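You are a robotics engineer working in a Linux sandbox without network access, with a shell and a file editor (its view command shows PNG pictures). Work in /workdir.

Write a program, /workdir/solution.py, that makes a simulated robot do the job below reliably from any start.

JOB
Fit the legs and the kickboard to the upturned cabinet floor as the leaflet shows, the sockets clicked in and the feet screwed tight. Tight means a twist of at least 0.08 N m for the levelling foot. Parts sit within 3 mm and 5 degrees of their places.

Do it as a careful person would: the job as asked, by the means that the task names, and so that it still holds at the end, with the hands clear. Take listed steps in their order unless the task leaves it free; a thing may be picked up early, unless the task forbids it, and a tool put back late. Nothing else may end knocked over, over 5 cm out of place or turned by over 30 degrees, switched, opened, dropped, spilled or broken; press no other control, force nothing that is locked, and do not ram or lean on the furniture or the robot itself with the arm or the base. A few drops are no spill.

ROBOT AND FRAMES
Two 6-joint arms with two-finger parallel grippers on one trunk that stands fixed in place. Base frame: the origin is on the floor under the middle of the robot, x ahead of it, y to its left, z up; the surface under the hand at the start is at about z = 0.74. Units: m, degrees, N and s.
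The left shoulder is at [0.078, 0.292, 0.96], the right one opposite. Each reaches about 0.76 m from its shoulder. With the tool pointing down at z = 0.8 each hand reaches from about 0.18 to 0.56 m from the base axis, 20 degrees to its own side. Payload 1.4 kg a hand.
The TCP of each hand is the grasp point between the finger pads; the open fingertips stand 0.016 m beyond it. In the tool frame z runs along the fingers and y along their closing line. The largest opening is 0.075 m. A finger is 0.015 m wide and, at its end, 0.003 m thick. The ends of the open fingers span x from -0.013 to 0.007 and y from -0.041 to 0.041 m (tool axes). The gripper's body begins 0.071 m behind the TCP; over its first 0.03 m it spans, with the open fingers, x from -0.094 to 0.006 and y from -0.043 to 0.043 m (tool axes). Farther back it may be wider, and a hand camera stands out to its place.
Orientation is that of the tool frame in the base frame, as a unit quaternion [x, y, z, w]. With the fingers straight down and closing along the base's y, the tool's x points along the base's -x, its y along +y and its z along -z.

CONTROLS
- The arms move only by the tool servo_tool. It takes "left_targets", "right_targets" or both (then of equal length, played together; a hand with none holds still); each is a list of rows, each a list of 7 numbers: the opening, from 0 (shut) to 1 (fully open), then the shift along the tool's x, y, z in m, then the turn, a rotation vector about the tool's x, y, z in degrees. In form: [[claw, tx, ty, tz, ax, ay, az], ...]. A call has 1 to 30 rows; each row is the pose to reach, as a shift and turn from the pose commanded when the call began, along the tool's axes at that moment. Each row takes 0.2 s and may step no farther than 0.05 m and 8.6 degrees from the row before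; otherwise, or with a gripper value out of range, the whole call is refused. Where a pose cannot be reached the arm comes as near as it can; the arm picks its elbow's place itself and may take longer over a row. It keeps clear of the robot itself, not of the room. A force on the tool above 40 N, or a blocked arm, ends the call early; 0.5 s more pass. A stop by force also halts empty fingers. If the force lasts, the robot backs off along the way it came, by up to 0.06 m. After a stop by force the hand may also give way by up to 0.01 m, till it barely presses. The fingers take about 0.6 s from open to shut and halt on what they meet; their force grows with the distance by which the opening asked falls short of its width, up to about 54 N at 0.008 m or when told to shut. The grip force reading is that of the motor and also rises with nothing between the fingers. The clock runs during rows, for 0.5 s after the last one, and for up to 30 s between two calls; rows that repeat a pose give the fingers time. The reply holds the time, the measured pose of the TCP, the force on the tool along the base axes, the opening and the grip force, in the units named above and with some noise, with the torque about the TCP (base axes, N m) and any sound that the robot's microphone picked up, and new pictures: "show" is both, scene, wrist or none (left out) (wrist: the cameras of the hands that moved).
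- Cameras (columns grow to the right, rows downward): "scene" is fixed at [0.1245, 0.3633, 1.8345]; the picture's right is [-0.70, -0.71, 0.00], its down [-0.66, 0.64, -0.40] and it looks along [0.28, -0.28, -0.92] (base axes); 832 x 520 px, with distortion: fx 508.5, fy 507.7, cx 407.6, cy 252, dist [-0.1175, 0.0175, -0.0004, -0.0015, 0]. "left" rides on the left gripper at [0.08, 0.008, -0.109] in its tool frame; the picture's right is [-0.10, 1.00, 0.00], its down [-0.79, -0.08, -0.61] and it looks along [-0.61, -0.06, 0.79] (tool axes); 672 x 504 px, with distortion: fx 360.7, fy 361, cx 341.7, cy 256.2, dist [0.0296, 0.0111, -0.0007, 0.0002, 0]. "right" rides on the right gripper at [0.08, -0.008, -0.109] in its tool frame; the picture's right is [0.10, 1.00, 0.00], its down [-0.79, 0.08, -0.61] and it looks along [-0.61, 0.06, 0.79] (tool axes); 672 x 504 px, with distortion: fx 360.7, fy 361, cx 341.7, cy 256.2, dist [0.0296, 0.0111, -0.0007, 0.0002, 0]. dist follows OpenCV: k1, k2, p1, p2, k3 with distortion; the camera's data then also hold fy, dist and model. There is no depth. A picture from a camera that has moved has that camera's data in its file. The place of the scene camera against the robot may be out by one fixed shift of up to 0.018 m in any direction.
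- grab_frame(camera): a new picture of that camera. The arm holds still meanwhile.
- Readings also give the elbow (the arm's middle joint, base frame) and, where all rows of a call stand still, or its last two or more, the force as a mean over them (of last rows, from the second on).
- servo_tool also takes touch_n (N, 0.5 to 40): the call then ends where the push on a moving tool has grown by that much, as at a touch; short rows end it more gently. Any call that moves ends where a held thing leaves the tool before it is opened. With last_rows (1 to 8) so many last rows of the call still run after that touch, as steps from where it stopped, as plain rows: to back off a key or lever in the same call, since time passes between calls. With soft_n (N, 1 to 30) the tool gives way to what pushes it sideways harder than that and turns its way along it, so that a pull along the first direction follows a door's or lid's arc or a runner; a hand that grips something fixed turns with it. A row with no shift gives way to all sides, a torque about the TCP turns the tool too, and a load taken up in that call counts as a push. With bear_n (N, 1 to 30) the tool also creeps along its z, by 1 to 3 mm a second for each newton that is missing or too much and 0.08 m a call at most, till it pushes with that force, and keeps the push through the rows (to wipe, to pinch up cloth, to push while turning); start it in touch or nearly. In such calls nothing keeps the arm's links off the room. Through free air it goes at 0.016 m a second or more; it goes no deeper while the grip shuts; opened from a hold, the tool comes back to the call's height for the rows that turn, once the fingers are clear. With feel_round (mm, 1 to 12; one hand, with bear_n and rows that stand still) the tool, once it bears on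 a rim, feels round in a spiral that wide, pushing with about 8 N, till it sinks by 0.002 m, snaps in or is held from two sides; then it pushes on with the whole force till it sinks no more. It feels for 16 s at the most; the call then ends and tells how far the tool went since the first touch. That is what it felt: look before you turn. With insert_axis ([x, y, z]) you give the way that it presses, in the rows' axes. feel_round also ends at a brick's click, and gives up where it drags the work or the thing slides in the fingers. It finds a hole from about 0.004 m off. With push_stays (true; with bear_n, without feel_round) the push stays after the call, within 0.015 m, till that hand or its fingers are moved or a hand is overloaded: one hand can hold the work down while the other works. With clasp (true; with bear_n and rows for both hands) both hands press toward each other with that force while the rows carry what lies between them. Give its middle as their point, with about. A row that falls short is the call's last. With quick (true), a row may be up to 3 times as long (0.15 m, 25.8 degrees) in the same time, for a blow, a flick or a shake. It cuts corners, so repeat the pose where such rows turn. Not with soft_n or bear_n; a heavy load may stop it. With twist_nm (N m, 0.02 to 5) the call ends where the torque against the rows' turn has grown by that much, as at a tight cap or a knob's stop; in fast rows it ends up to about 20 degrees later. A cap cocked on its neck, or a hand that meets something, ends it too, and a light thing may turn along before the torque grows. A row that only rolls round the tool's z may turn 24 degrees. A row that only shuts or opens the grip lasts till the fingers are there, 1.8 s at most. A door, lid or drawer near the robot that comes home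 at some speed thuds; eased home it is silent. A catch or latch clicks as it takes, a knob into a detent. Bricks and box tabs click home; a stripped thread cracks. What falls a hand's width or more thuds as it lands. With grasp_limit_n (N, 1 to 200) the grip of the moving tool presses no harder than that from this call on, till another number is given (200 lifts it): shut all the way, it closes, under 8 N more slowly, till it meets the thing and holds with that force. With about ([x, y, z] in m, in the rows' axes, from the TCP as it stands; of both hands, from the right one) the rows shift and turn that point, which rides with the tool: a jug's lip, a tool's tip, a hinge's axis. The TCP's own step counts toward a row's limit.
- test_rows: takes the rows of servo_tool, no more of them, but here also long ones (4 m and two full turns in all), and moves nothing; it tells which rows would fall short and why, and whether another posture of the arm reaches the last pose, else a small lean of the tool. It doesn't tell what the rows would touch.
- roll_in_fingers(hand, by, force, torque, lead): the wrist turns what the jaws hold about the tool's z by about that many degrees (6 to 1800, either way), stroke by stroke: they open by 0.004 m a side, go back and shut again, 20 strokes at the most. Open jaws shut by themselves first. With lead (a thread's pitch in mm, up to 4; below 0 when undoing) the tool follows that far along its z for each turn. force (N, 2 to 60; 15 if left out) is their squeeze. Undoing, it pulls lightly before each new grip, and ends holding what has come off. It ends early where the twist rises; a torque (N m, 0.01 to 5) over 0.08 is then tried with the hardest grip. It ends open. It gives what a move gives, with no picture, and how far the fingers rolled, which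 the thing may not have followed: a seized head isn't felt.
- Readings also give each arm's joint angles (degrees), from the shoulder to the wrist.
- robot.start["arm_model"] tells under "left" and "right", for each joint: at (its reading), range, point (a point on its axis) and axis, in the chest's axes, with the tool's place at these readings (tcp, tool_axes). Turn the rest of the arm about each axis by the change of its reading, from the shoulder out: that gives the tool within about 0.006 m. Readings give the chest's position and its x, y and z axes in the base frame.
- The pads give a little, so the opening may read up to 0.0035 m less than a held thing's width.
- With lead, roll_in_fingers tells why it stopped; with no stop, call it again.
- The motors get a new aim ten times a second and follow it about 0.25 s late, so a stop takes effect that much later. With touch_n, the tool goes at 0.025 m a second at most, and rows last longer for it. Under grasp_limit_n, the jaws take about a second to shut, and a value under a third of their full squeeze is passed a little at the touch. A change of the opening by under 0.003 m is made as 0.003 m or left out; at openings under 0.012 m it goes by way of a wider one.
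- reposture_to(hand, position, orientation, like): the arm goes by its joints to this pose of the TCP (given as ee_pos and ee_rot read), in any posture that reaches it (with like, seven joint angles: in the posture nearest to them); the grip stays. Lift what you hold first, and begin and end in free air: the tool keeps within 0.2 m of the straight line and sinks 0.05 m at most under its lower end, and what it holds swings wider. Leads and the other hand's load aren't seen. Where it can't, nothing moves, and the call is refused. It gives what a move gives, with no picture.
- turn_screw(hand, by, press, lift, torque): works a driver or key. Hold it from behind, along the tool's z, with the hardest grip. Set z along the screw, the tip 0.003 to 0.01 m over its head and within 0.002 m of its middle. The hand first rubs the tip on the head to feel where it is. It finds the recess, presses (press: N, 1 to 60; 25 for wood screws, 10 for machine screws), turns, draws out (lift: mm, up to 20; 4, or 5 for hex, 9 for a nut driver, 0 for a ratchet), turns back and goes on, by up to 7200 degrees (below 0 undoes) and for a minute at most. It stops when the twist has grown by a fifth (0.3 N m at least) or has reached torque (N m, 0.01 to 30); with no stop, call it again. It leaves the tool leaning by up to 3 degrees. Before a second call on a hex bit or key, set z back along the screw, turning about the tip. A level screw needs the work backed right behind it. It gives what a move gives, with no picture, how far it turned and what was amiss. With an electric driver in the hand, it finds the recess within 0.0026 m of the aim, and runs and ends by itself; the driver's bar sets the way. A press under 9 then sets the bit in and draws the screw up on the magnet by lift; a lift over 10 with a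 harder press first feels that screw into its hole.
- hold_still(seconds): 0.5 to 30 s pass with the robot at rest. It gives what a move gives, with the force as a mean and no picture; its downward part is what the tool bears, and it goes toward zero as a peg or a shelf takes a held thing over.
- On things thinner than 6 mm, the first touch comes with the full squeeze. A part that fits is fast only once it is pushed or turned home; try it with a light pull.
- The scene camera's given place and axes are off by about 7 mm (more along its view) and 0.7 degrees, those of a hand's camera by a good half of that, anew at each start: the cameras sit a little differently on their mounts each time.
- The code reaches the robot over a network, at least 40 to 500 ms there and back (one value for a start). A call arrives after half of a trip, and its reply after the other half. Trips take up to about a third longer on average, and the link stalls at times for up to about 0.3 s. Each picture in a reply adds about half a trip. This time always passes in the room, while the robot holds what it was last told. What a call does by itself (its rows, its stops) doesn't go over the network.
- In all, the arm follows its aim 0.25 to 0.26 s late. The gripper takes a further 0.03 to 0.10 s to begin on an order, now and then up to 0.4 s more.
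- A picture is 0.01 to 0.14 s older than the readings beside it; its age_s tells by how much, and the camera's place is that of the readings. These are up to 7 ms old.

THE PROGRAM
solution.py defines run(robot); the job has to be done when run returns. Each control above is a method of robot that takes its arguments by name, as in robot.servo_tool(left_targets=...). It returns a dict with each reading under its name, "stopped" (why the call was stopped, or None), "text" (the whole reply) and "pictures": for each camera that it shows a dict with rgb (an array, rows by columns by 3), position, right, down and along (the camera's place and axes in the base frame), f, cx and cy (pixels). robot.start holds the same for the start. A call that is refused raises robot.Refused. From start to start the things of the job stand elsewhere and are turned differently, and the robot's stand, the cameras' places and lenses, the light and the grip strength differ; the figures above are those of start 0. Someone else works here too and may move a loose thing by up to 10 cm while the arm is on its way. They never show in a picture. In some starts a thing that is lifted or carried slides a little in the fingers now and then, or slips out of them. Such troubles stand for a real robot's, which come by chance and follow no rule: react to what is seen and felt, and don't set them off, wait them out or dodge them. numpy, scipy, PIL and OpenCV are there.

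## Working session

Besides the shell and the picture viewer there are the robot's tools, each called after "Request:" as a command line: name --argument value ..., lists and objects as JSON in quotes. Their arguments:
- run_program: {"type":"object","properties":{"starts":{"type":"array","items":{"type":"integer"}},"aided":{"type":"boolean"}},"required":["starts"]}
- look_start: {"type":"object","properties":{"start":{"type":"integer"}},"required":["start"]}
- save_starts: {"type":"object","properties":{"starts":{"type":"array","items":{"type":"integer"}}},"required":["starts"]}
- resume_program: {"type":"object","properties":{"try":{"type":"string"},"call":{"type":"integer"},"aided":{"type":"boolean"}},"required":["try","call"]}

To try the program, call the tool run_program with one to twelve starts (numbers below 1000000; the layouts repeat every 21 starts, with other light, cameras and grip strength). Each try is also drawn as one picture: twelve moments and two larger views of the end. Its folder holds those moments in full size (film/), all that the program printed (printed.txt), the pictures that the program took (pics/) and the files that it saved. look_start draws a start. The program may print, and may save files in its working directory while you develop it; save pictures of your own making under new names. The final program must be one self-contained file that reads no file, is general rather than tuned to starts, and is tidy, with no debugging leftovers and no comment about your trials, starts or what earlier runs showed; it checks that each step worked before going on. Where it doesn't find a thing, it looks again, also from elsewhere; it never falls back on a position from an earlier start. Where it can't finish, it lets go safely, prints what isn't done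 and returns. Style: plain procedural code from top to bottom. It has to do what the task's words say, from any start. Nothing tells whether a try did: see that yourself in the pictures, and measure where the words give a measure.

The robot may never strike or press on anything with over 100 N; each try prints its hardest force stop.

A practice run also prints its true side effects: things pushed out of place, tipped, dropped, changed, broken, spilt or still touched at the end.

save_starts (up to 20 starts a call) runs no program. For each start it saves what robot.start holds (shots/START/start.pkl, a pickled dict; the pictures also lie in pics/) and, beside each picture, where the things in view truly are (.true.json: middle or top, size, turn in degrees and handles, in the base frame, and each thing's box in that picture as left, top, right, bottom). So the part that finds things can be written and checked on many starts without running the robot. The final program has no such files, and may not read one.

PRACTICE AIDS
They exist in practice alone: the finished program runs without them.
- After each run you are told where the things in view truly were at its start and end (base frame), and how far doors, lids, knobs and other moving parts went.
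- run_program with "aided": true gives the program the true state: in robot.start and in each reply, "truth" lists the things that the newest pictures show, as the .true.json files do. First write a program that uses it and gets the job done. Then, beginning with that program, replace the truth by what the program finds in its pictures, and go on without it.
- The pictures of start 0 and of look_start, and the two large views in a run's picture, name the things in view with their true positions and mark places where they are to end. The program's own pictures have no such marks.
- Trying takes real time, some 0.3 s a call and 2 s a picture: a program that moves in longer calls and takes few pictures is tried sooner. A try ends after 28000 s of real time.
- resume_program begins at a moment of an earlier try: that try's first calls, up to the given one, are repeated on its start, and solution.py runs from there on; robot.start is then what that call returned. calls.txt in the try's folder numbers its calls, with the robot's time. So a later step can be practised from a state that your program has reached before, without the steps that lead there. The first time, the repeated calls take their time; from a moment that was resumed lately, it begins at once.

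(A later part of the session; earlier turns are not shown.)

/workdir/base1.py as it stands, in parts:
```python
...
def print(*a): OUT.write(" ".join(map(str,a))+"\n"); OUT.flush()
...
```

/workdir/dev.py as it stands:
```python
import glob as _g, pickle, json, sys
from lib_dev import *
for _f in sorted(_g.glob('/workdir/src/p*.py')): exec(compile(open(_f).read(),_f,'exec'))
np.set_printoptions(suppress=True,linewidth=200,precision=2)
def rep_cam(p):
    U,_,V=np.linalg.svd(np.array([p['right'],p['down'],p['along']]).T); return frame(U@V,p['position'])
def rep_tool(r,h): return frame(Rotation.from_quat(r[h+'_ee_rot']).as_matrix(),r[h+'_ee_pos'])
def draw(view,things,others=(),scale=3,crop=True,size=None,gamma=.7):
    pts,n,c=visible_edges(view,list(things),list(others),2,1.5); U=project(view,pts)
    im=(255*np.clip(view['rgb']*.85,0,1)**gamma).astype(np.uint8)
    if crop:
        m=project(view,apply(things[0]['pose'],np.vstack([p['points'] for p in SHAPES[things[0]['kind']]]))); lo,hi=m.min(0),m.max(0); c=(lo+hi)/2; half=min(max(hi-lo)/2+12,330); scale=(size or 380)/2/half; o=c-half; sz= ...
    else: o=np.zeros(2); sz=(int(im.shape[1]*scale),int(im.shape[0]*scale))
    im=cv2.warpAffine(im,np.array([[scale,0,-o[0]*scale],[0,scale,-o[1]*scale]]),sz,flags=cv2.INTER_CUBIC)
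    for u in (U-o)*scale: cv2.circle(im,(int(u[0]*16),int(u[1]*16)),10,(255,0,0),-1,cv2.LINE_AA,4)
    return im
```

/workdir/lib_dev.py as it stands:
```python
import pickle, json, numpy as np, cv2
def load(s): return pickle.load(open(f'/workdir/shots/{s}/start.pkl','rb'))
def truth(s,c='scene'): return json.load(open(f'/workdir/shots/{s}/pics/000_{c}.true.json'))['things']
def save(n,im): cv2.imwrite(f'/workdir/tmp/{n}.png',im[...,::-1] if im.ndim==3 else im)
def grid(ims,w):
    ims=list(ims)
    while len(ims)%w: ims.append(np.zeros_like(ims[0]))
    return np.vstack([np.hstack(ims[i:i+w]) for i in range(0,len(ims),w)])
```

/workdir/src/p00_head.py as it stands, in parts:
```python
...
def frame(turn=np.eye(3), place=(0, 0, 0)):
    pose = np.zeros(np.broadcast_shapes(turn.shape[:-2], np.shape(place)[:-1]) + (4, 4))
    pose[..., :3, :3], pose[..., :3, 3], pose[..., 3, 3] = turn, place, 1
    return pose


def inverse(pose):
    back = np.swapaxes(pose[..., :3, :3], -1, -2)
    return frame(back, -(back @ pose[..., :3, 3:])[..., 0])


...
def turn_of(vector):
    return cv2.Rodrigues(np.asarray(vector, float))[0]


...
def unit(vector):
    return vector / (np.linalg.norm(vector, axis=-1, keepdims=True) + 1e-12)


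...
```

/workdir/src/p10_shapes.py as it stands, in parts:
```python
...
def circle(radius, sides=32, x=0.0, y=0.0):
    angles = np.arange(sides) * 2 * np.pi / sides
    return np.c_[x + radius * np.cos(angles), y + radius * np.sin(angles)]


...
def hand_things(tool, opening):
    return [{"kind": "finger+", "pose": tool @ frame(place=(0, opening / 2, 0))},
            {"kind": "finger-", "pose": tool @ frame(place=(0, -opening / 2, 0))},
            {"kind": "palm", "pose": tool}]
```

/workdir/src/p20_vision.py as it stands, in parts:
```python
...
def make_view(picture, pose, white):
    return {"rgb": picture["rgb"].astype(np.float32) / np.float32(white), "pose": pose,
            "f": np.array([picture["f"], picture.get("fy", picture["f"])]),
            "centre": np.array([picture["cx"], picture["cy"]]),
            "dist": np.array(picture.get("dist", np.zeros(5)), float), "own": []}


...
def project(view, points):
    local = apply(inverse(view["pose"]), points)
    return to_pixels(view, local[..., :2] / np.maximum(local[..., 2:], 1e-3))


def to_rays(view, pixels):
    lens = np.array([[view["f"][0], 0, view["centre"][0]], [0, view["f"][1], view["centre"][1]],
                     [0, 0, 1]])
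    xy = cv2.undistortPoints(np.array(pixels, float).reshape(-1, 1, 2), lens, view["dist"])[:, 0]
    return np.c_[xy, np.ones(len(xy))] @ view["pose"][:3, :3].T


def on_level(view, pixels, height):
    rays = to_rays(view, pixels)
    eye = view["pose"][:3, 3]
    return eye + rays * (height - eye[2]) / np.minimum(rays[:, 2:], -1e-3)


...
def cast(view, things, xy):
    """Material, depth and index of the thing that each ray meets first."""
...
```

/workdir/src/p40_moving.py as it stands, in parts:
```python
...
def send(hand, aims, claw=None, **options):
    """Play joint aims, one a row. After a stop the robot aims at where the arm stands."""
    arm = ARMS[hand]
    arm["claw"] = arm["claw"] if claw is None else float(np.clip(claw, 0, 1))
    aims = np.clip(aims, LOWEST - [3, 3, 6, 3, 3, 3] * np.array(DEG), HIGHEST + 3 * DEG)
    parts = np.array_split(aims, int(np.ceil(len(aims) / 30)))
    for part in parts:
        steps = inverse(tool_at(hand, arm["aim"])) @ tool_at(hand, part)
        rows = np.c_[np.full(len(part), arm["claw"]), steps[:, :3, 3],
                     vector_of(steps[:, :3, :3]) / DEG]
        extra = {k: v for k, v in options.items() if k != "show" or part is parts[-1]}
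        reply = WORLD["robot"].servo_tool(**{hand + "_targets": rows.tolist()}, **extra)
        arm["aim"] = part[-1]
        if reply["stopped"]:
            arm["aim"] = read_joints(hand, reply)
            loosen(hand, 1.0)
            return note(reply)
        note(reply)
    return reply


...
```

```bash
cd /workdir && python3 - <<'E'
p='/workdir/src/p40_moving.py'; s=open(p).read()
s=s.replace('''    parts = np.array_split(aims, int(np.ceil(len(aims) / 30)))
''','''    turned = np.abs(aims - arm["aim"]).sum(1).max()
    parts = np.array_split(aims, int(np.ceil(len(aims) / (30 if turned < 100 * DEG else 13))))
''')
open(p,'w').write(s)
E
cat > fg1.py <<'E'
from dev import *
L=pickle.load(open('runs/008_start15/log.pkl','rb'))
ims=[]
for i in (5,7,9,11,13,15,17,19):
    r=L[i][2]; ims.append(r['pictures']['left']['rgb'])
save('a',(255*(grid([cv2.resize(i[::-1,::-1],(504,378)) for i in ims],4)/255.)**.6).astype(np.uint8))
E
python3 fg1.py; cat an6.py
```

```text
from an4 import *
def sil(s,h,claw):
    L=LL[s]; ims=[r['pictures'][h]['rgb'] for n,k,r,c in L[3:] if h in r['pictures'] and k.get(h+'_targets') and k[h+'_targets'][-1][0]==claw]
    op=[r[h+'_opening'] for n,k,r,c in L[3:] if h in r['pictures'] and k.get(h+'_targets') and k[h+'_targets'][-1][0]==claw]
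    A=np.array(ims).astype(float); p=[r['pictures'][h] for n,k,r,c in L[3:] if h in r['pictures']][0]
    return A.max(0),A.mean(0),p,op
LL={s:pickle.load(open(f'runs/006_start{s}/log.pkl','rb')) for s in (11,15,3)}
if __name__=='__main__':
    for s in LL:
        for h in ('left','right'):
            r=LL[s][0][2]; X=np.linalg.inv(meas(h,r))@camT(r['pictures'][h]); print(s,h,np.round(X[:3].T,4).tolist(),sil(s,h,.5)[3])
    ims=[]
    for claw in (1,.5,0):
        mx,mn,p,op=sil(3,'left',claw); ims.append(cv2.resize((255*(mn/255)**.5).astype(np.uint8)[170:],None,fx=1.4,fy=1.4))
    mx,mn,p,op=sil(3,'right',1); ims.append(cv2.resize((255*(mn/255)**.5).astype(np.uint8)[170:],None,fx=1.4,fy=1.4))
    save('a',grid(ims,2))
```

View /workdir/tmp/a.png

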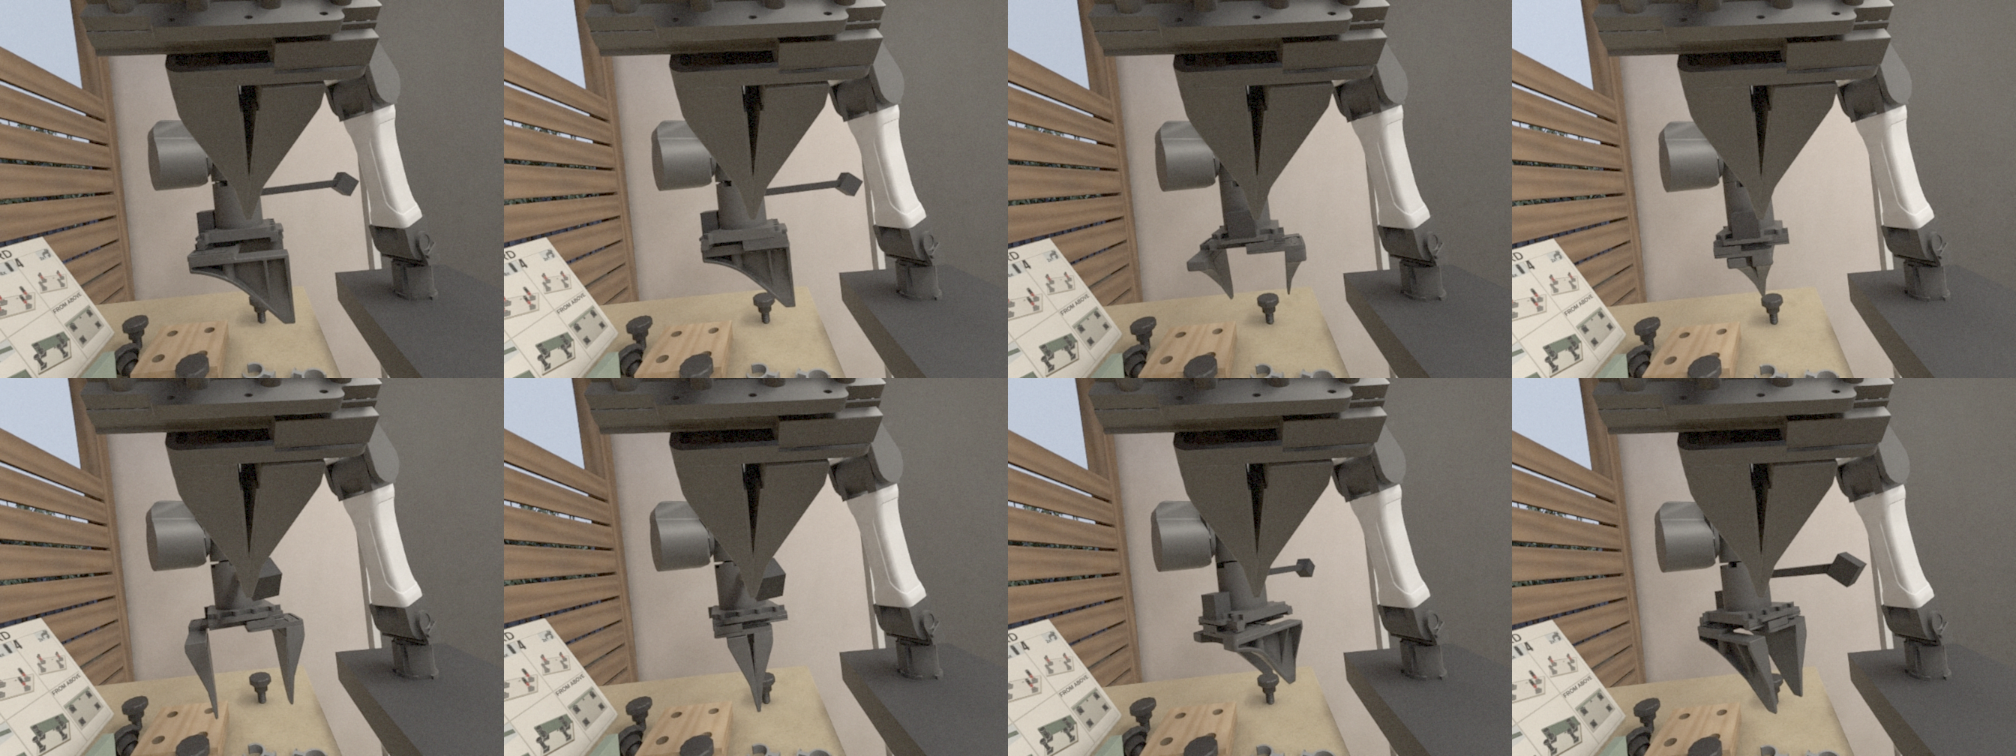

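```bash
cd /workdir && cat > fg1.py <<'E'
from dev import *
MNT={(15,'left'):[-0.77,.8,-.38,-.09,-.43,.94],(15,'right'):[3.03,-1.85,2.39,.05,.21,1.19],(3,'left'):[1.74,-.3,-2.95,.39,-.41,-.62],(3,'right'):[-1.58,-1.9,.36,.43,.1,-.18]}
def get():
    out=[]
    for s in (15,3):
        L=pickle.load(open(f'runs/006_start{s}/log.pkl','rb'))
        for h in HANDS:
            for claw in (1,.5):
                R=[r for n,k,r,c in L[3:] if h in r['pictures'] and k.get(h+'_targets') and k[h+'_targets'][-1][0]==claw]
                p=dict(R[0]['pictures'][h]); p['rgb']=np.mean([r['pictures'][h]['rgb'] for r in R],0)
                X=inverse(rep_tool(R[0],h))@rep_cam(p); m=np.array(MNT[s,h])
                out.append((p,frame(turn_of(m[3:]*DEG),m[:3]*MM)@X,np.mean([r[h+'_opening'] for r in R])))
    return out
import os
if not os.path.exists('tmp/fg.pkl'): pickle.dump(get(),open('tmp/fg.pkl','wb'))
ims=[]
for p,X,o in pickle.load(open('tmp/fg.pkl','rb'))[:6]:
    v=make_view(p,X,(190,190,190)); yy,xx=np.mgrid[:504,:672]; r=to_rays(dict(v,pose=np.eye(4)),np.c_[xx.ravel(),yy.ravel()])
    m=cast(v,hand_things(np.eye(4),o),r[:,:2])[0].reshape(504,672)==HAND
    im=(255*(p['rgb']/255)**.5).astype(np.uint8); im[m^ndimage.binary_erosion(m)]=(255,0,0); ims.append(im[170:])
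save('a',grid(ims,3))
E
python3 fg1.py
```

```text
(no output)
```

View /workdir/tmp/a.png

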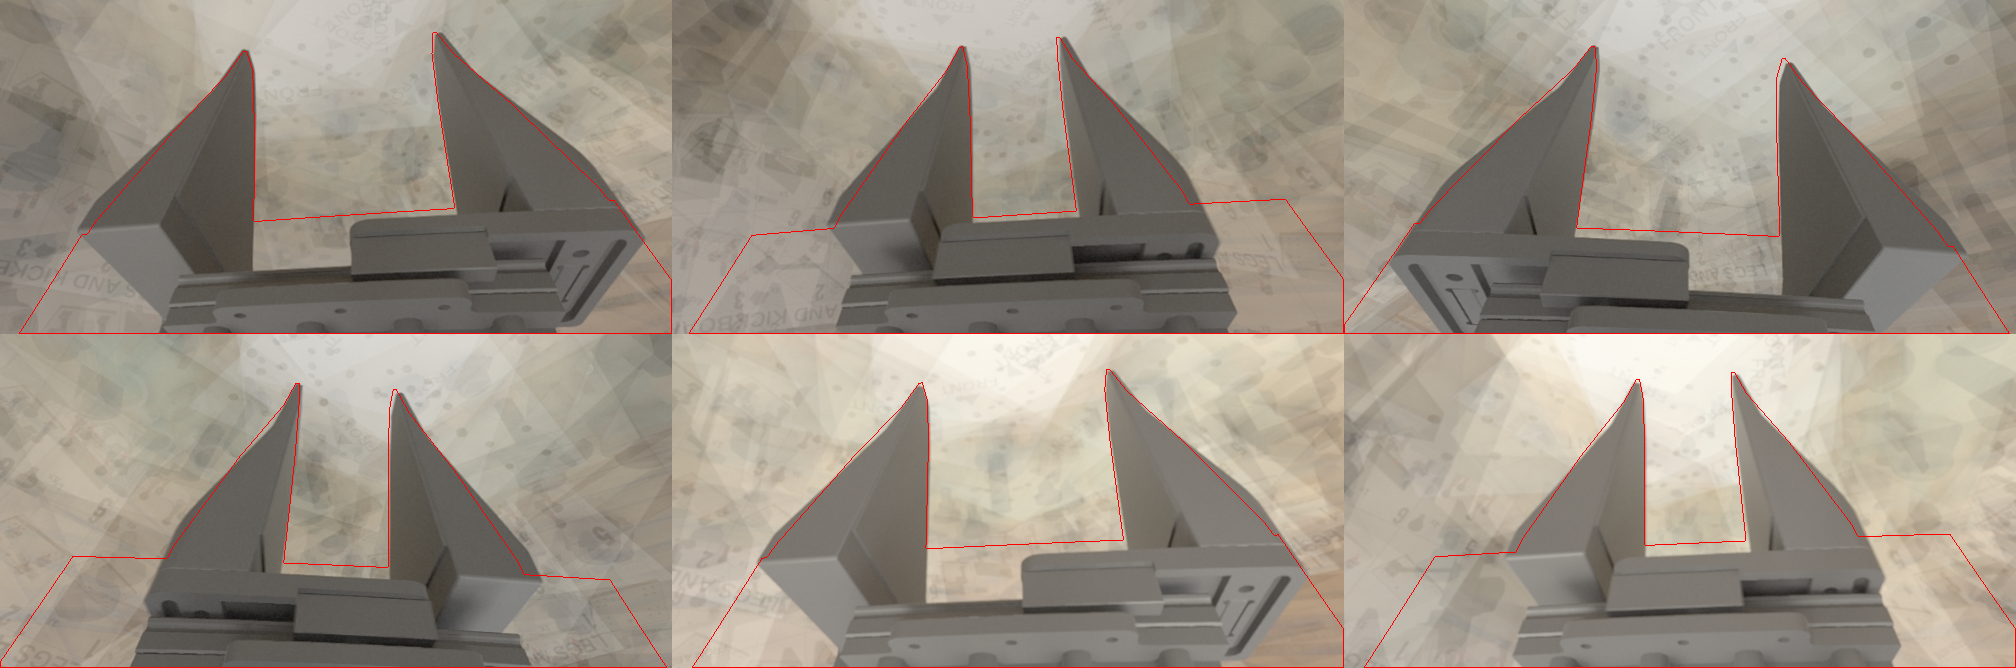

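```bash
cd /workdir && python3 -c "
from dev import *
ims=[]
for s in (0,5,12,2):
    r=load(s); p=r['pictures']['scene']; v=make_view(p,rep_cam(p),(255,255,255)); im=(255*(p['rgb']/255)**.6).astype(np.uint8)
    for x,z,c in ((.1,.89,(255,0,0)),(.15,.89,(0,255,0)),(.15,.74,(0,0,255))):
        U=project(v,[[x,y,z] for y in np.linspace(-.5,.5,11)])
        for u in U: cv2.circle(im,tuple(int(a) for a in u),2,c,-1)
    ims.append(im); print(p['position'])
save('a',grid(ims,2))"
```

```text
[0.12 0.36 1.83]
[ 0.3  -0.75  1.46]
[-0.3   1.1   2.06]
[ 0.26 -0.7   1.4 ]
```

View /workdir/tmp/a.png

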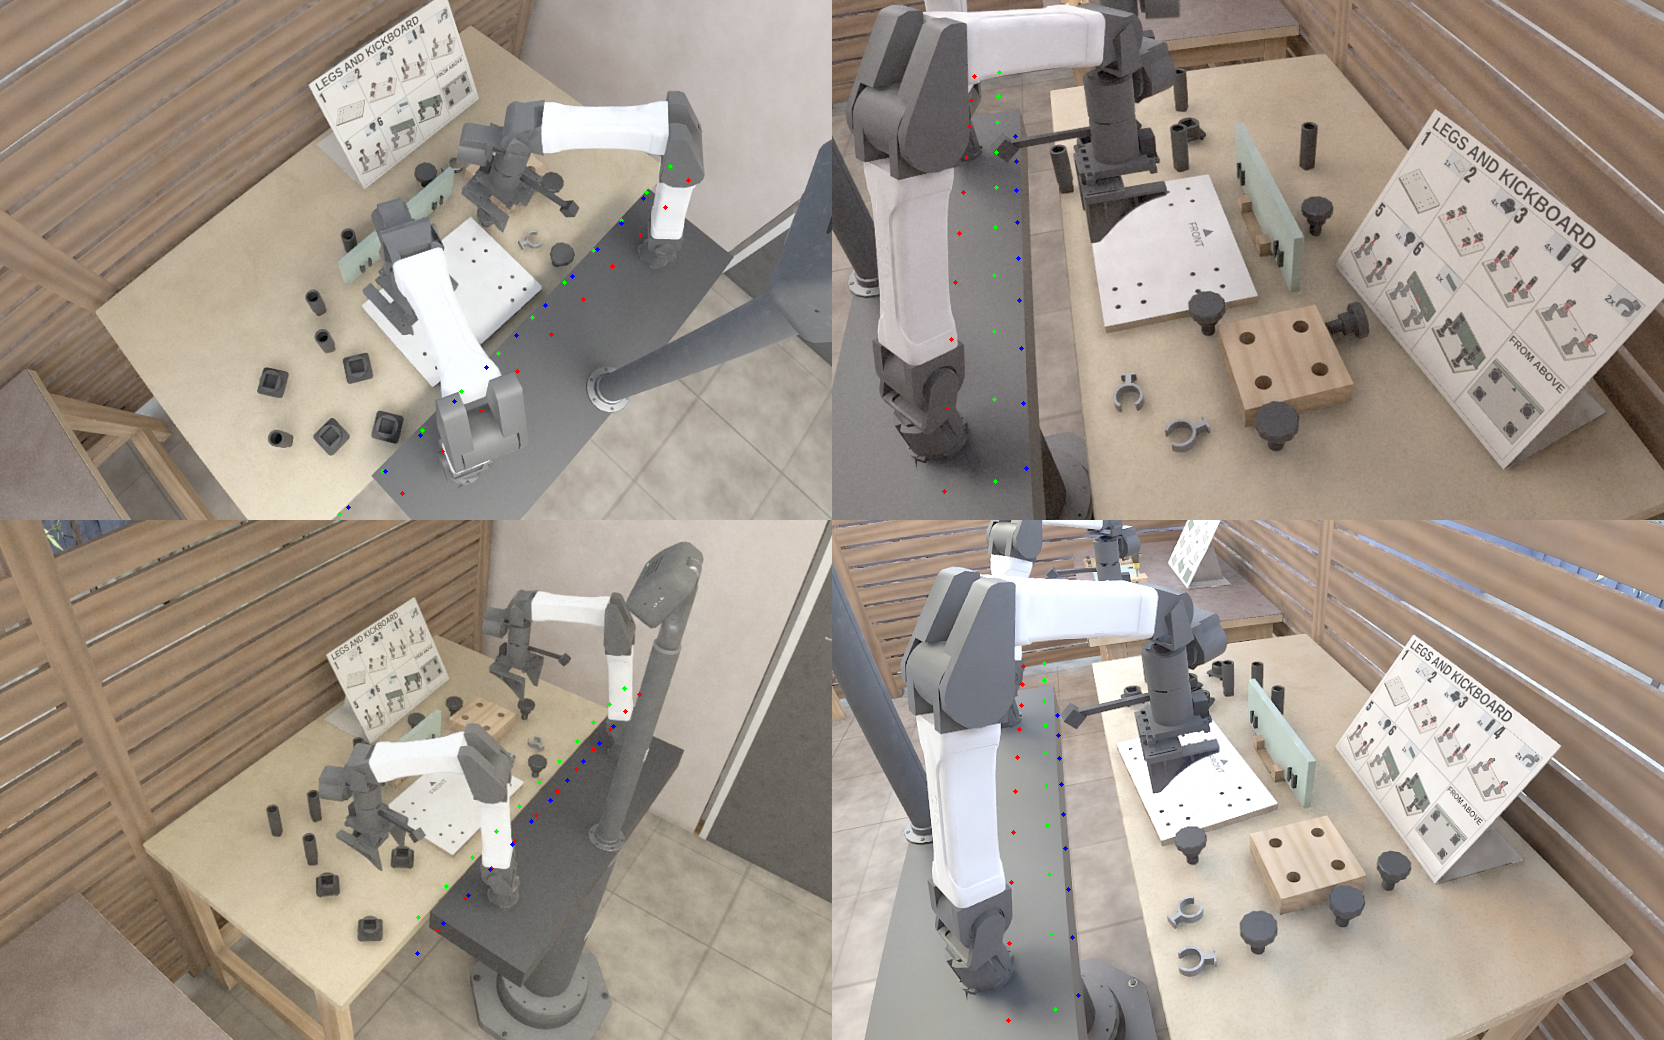

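```bash
cd /workdir && python3 -c "
from dev import *
np.set_printoptions(precision=3)
def V(s):
    p=load(s)['pictures']['scene']; return make_view(p,rep_cam(p),(255,255,255))
def tri(obs):
    A=0;b=0
    for s,u in obs:
        v=V(s); d=unit(to_rays(v,[u])[0]); M=np.eye(3)-np.outer(d,d); A=A+M; b=b+M@v['pose'][:3,3]
    return np.linalg.solve(A,b)
print(tri([(0,(373,476)),(12,(430,395)),(5,(190,112)),(2,(221,166))]))
print('right front',on_level(V(0),[(648,190),(730,258)],.885))
# block top corners
for z in (.775,.785,.795):
  P=on_level(V(5),[(388,315),(492,304),(522,392),(404,408)],z); print(z,P[:,:2].tolist(),np.linalg.norm(P-np.roll(P,1,0),axis=1))
print(on_level(V(5),[(409,422),(523,404)],.74))
print('leaflet bottom',on_level(V(5),[(505,262),(672,467)],.74),on_level(V(0),[(361,188),(479,96)],.74),on_level(V(12),[(360,226),(447,176)],.74),on_level(V(2),[(504,234),(604,362)],.74))
"

```

```text
[0.164 0.436 0.837]
right front [[ 0.152 -0.412  0.885]
 [-0.073 -0.407  0.885]]
0.775 [[0.4397506642700991, -0.14325413274792775], [0.592718833047092, -0.16339715023333534], [0.5742745296068801, -0.32130199036959595], [0.42011103335536404, -0.3030647634880691]] [0.161 0.154 0.159 0.155]
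0.785 [[0.43773048924804636, -0.15206518551525794], [0.5884794766993902, -0.1719159787516389], [0.5703027534628661, -0.32753001894395267], [0.418375779716087, -0.3095573681088719]] [0.159 0.152 0.157 0.153]
0.795 [[0.43571031422599354, -0.16087623828258824], [0.5842401203516883, -0.18043480726994243], [0.5663309773188522, -0.3337580475183093], [0.41664052607681, -0.3160499727296746]] [0.156 0.15  0.154 0.151]
[[ 0.427 -0.303  0.74 ]
 [ 0.582 -0.318  0.74 ]]
leaflet bottom [[ 0.663 -0.05   0.74 ]
 [ 0.727 -0.461  0.74 ]] [[ 0.669 -0.008  0.74 ]
 [ 0.661 -0.438  0.74 ]] [[ 0.709  0.06   0.74 ]
 [ 0.646 -0.297  0.74 ]] [[ 0.76   0.118  0.74 ]
 [ 0.754 -0.282  0.74 ]]
```

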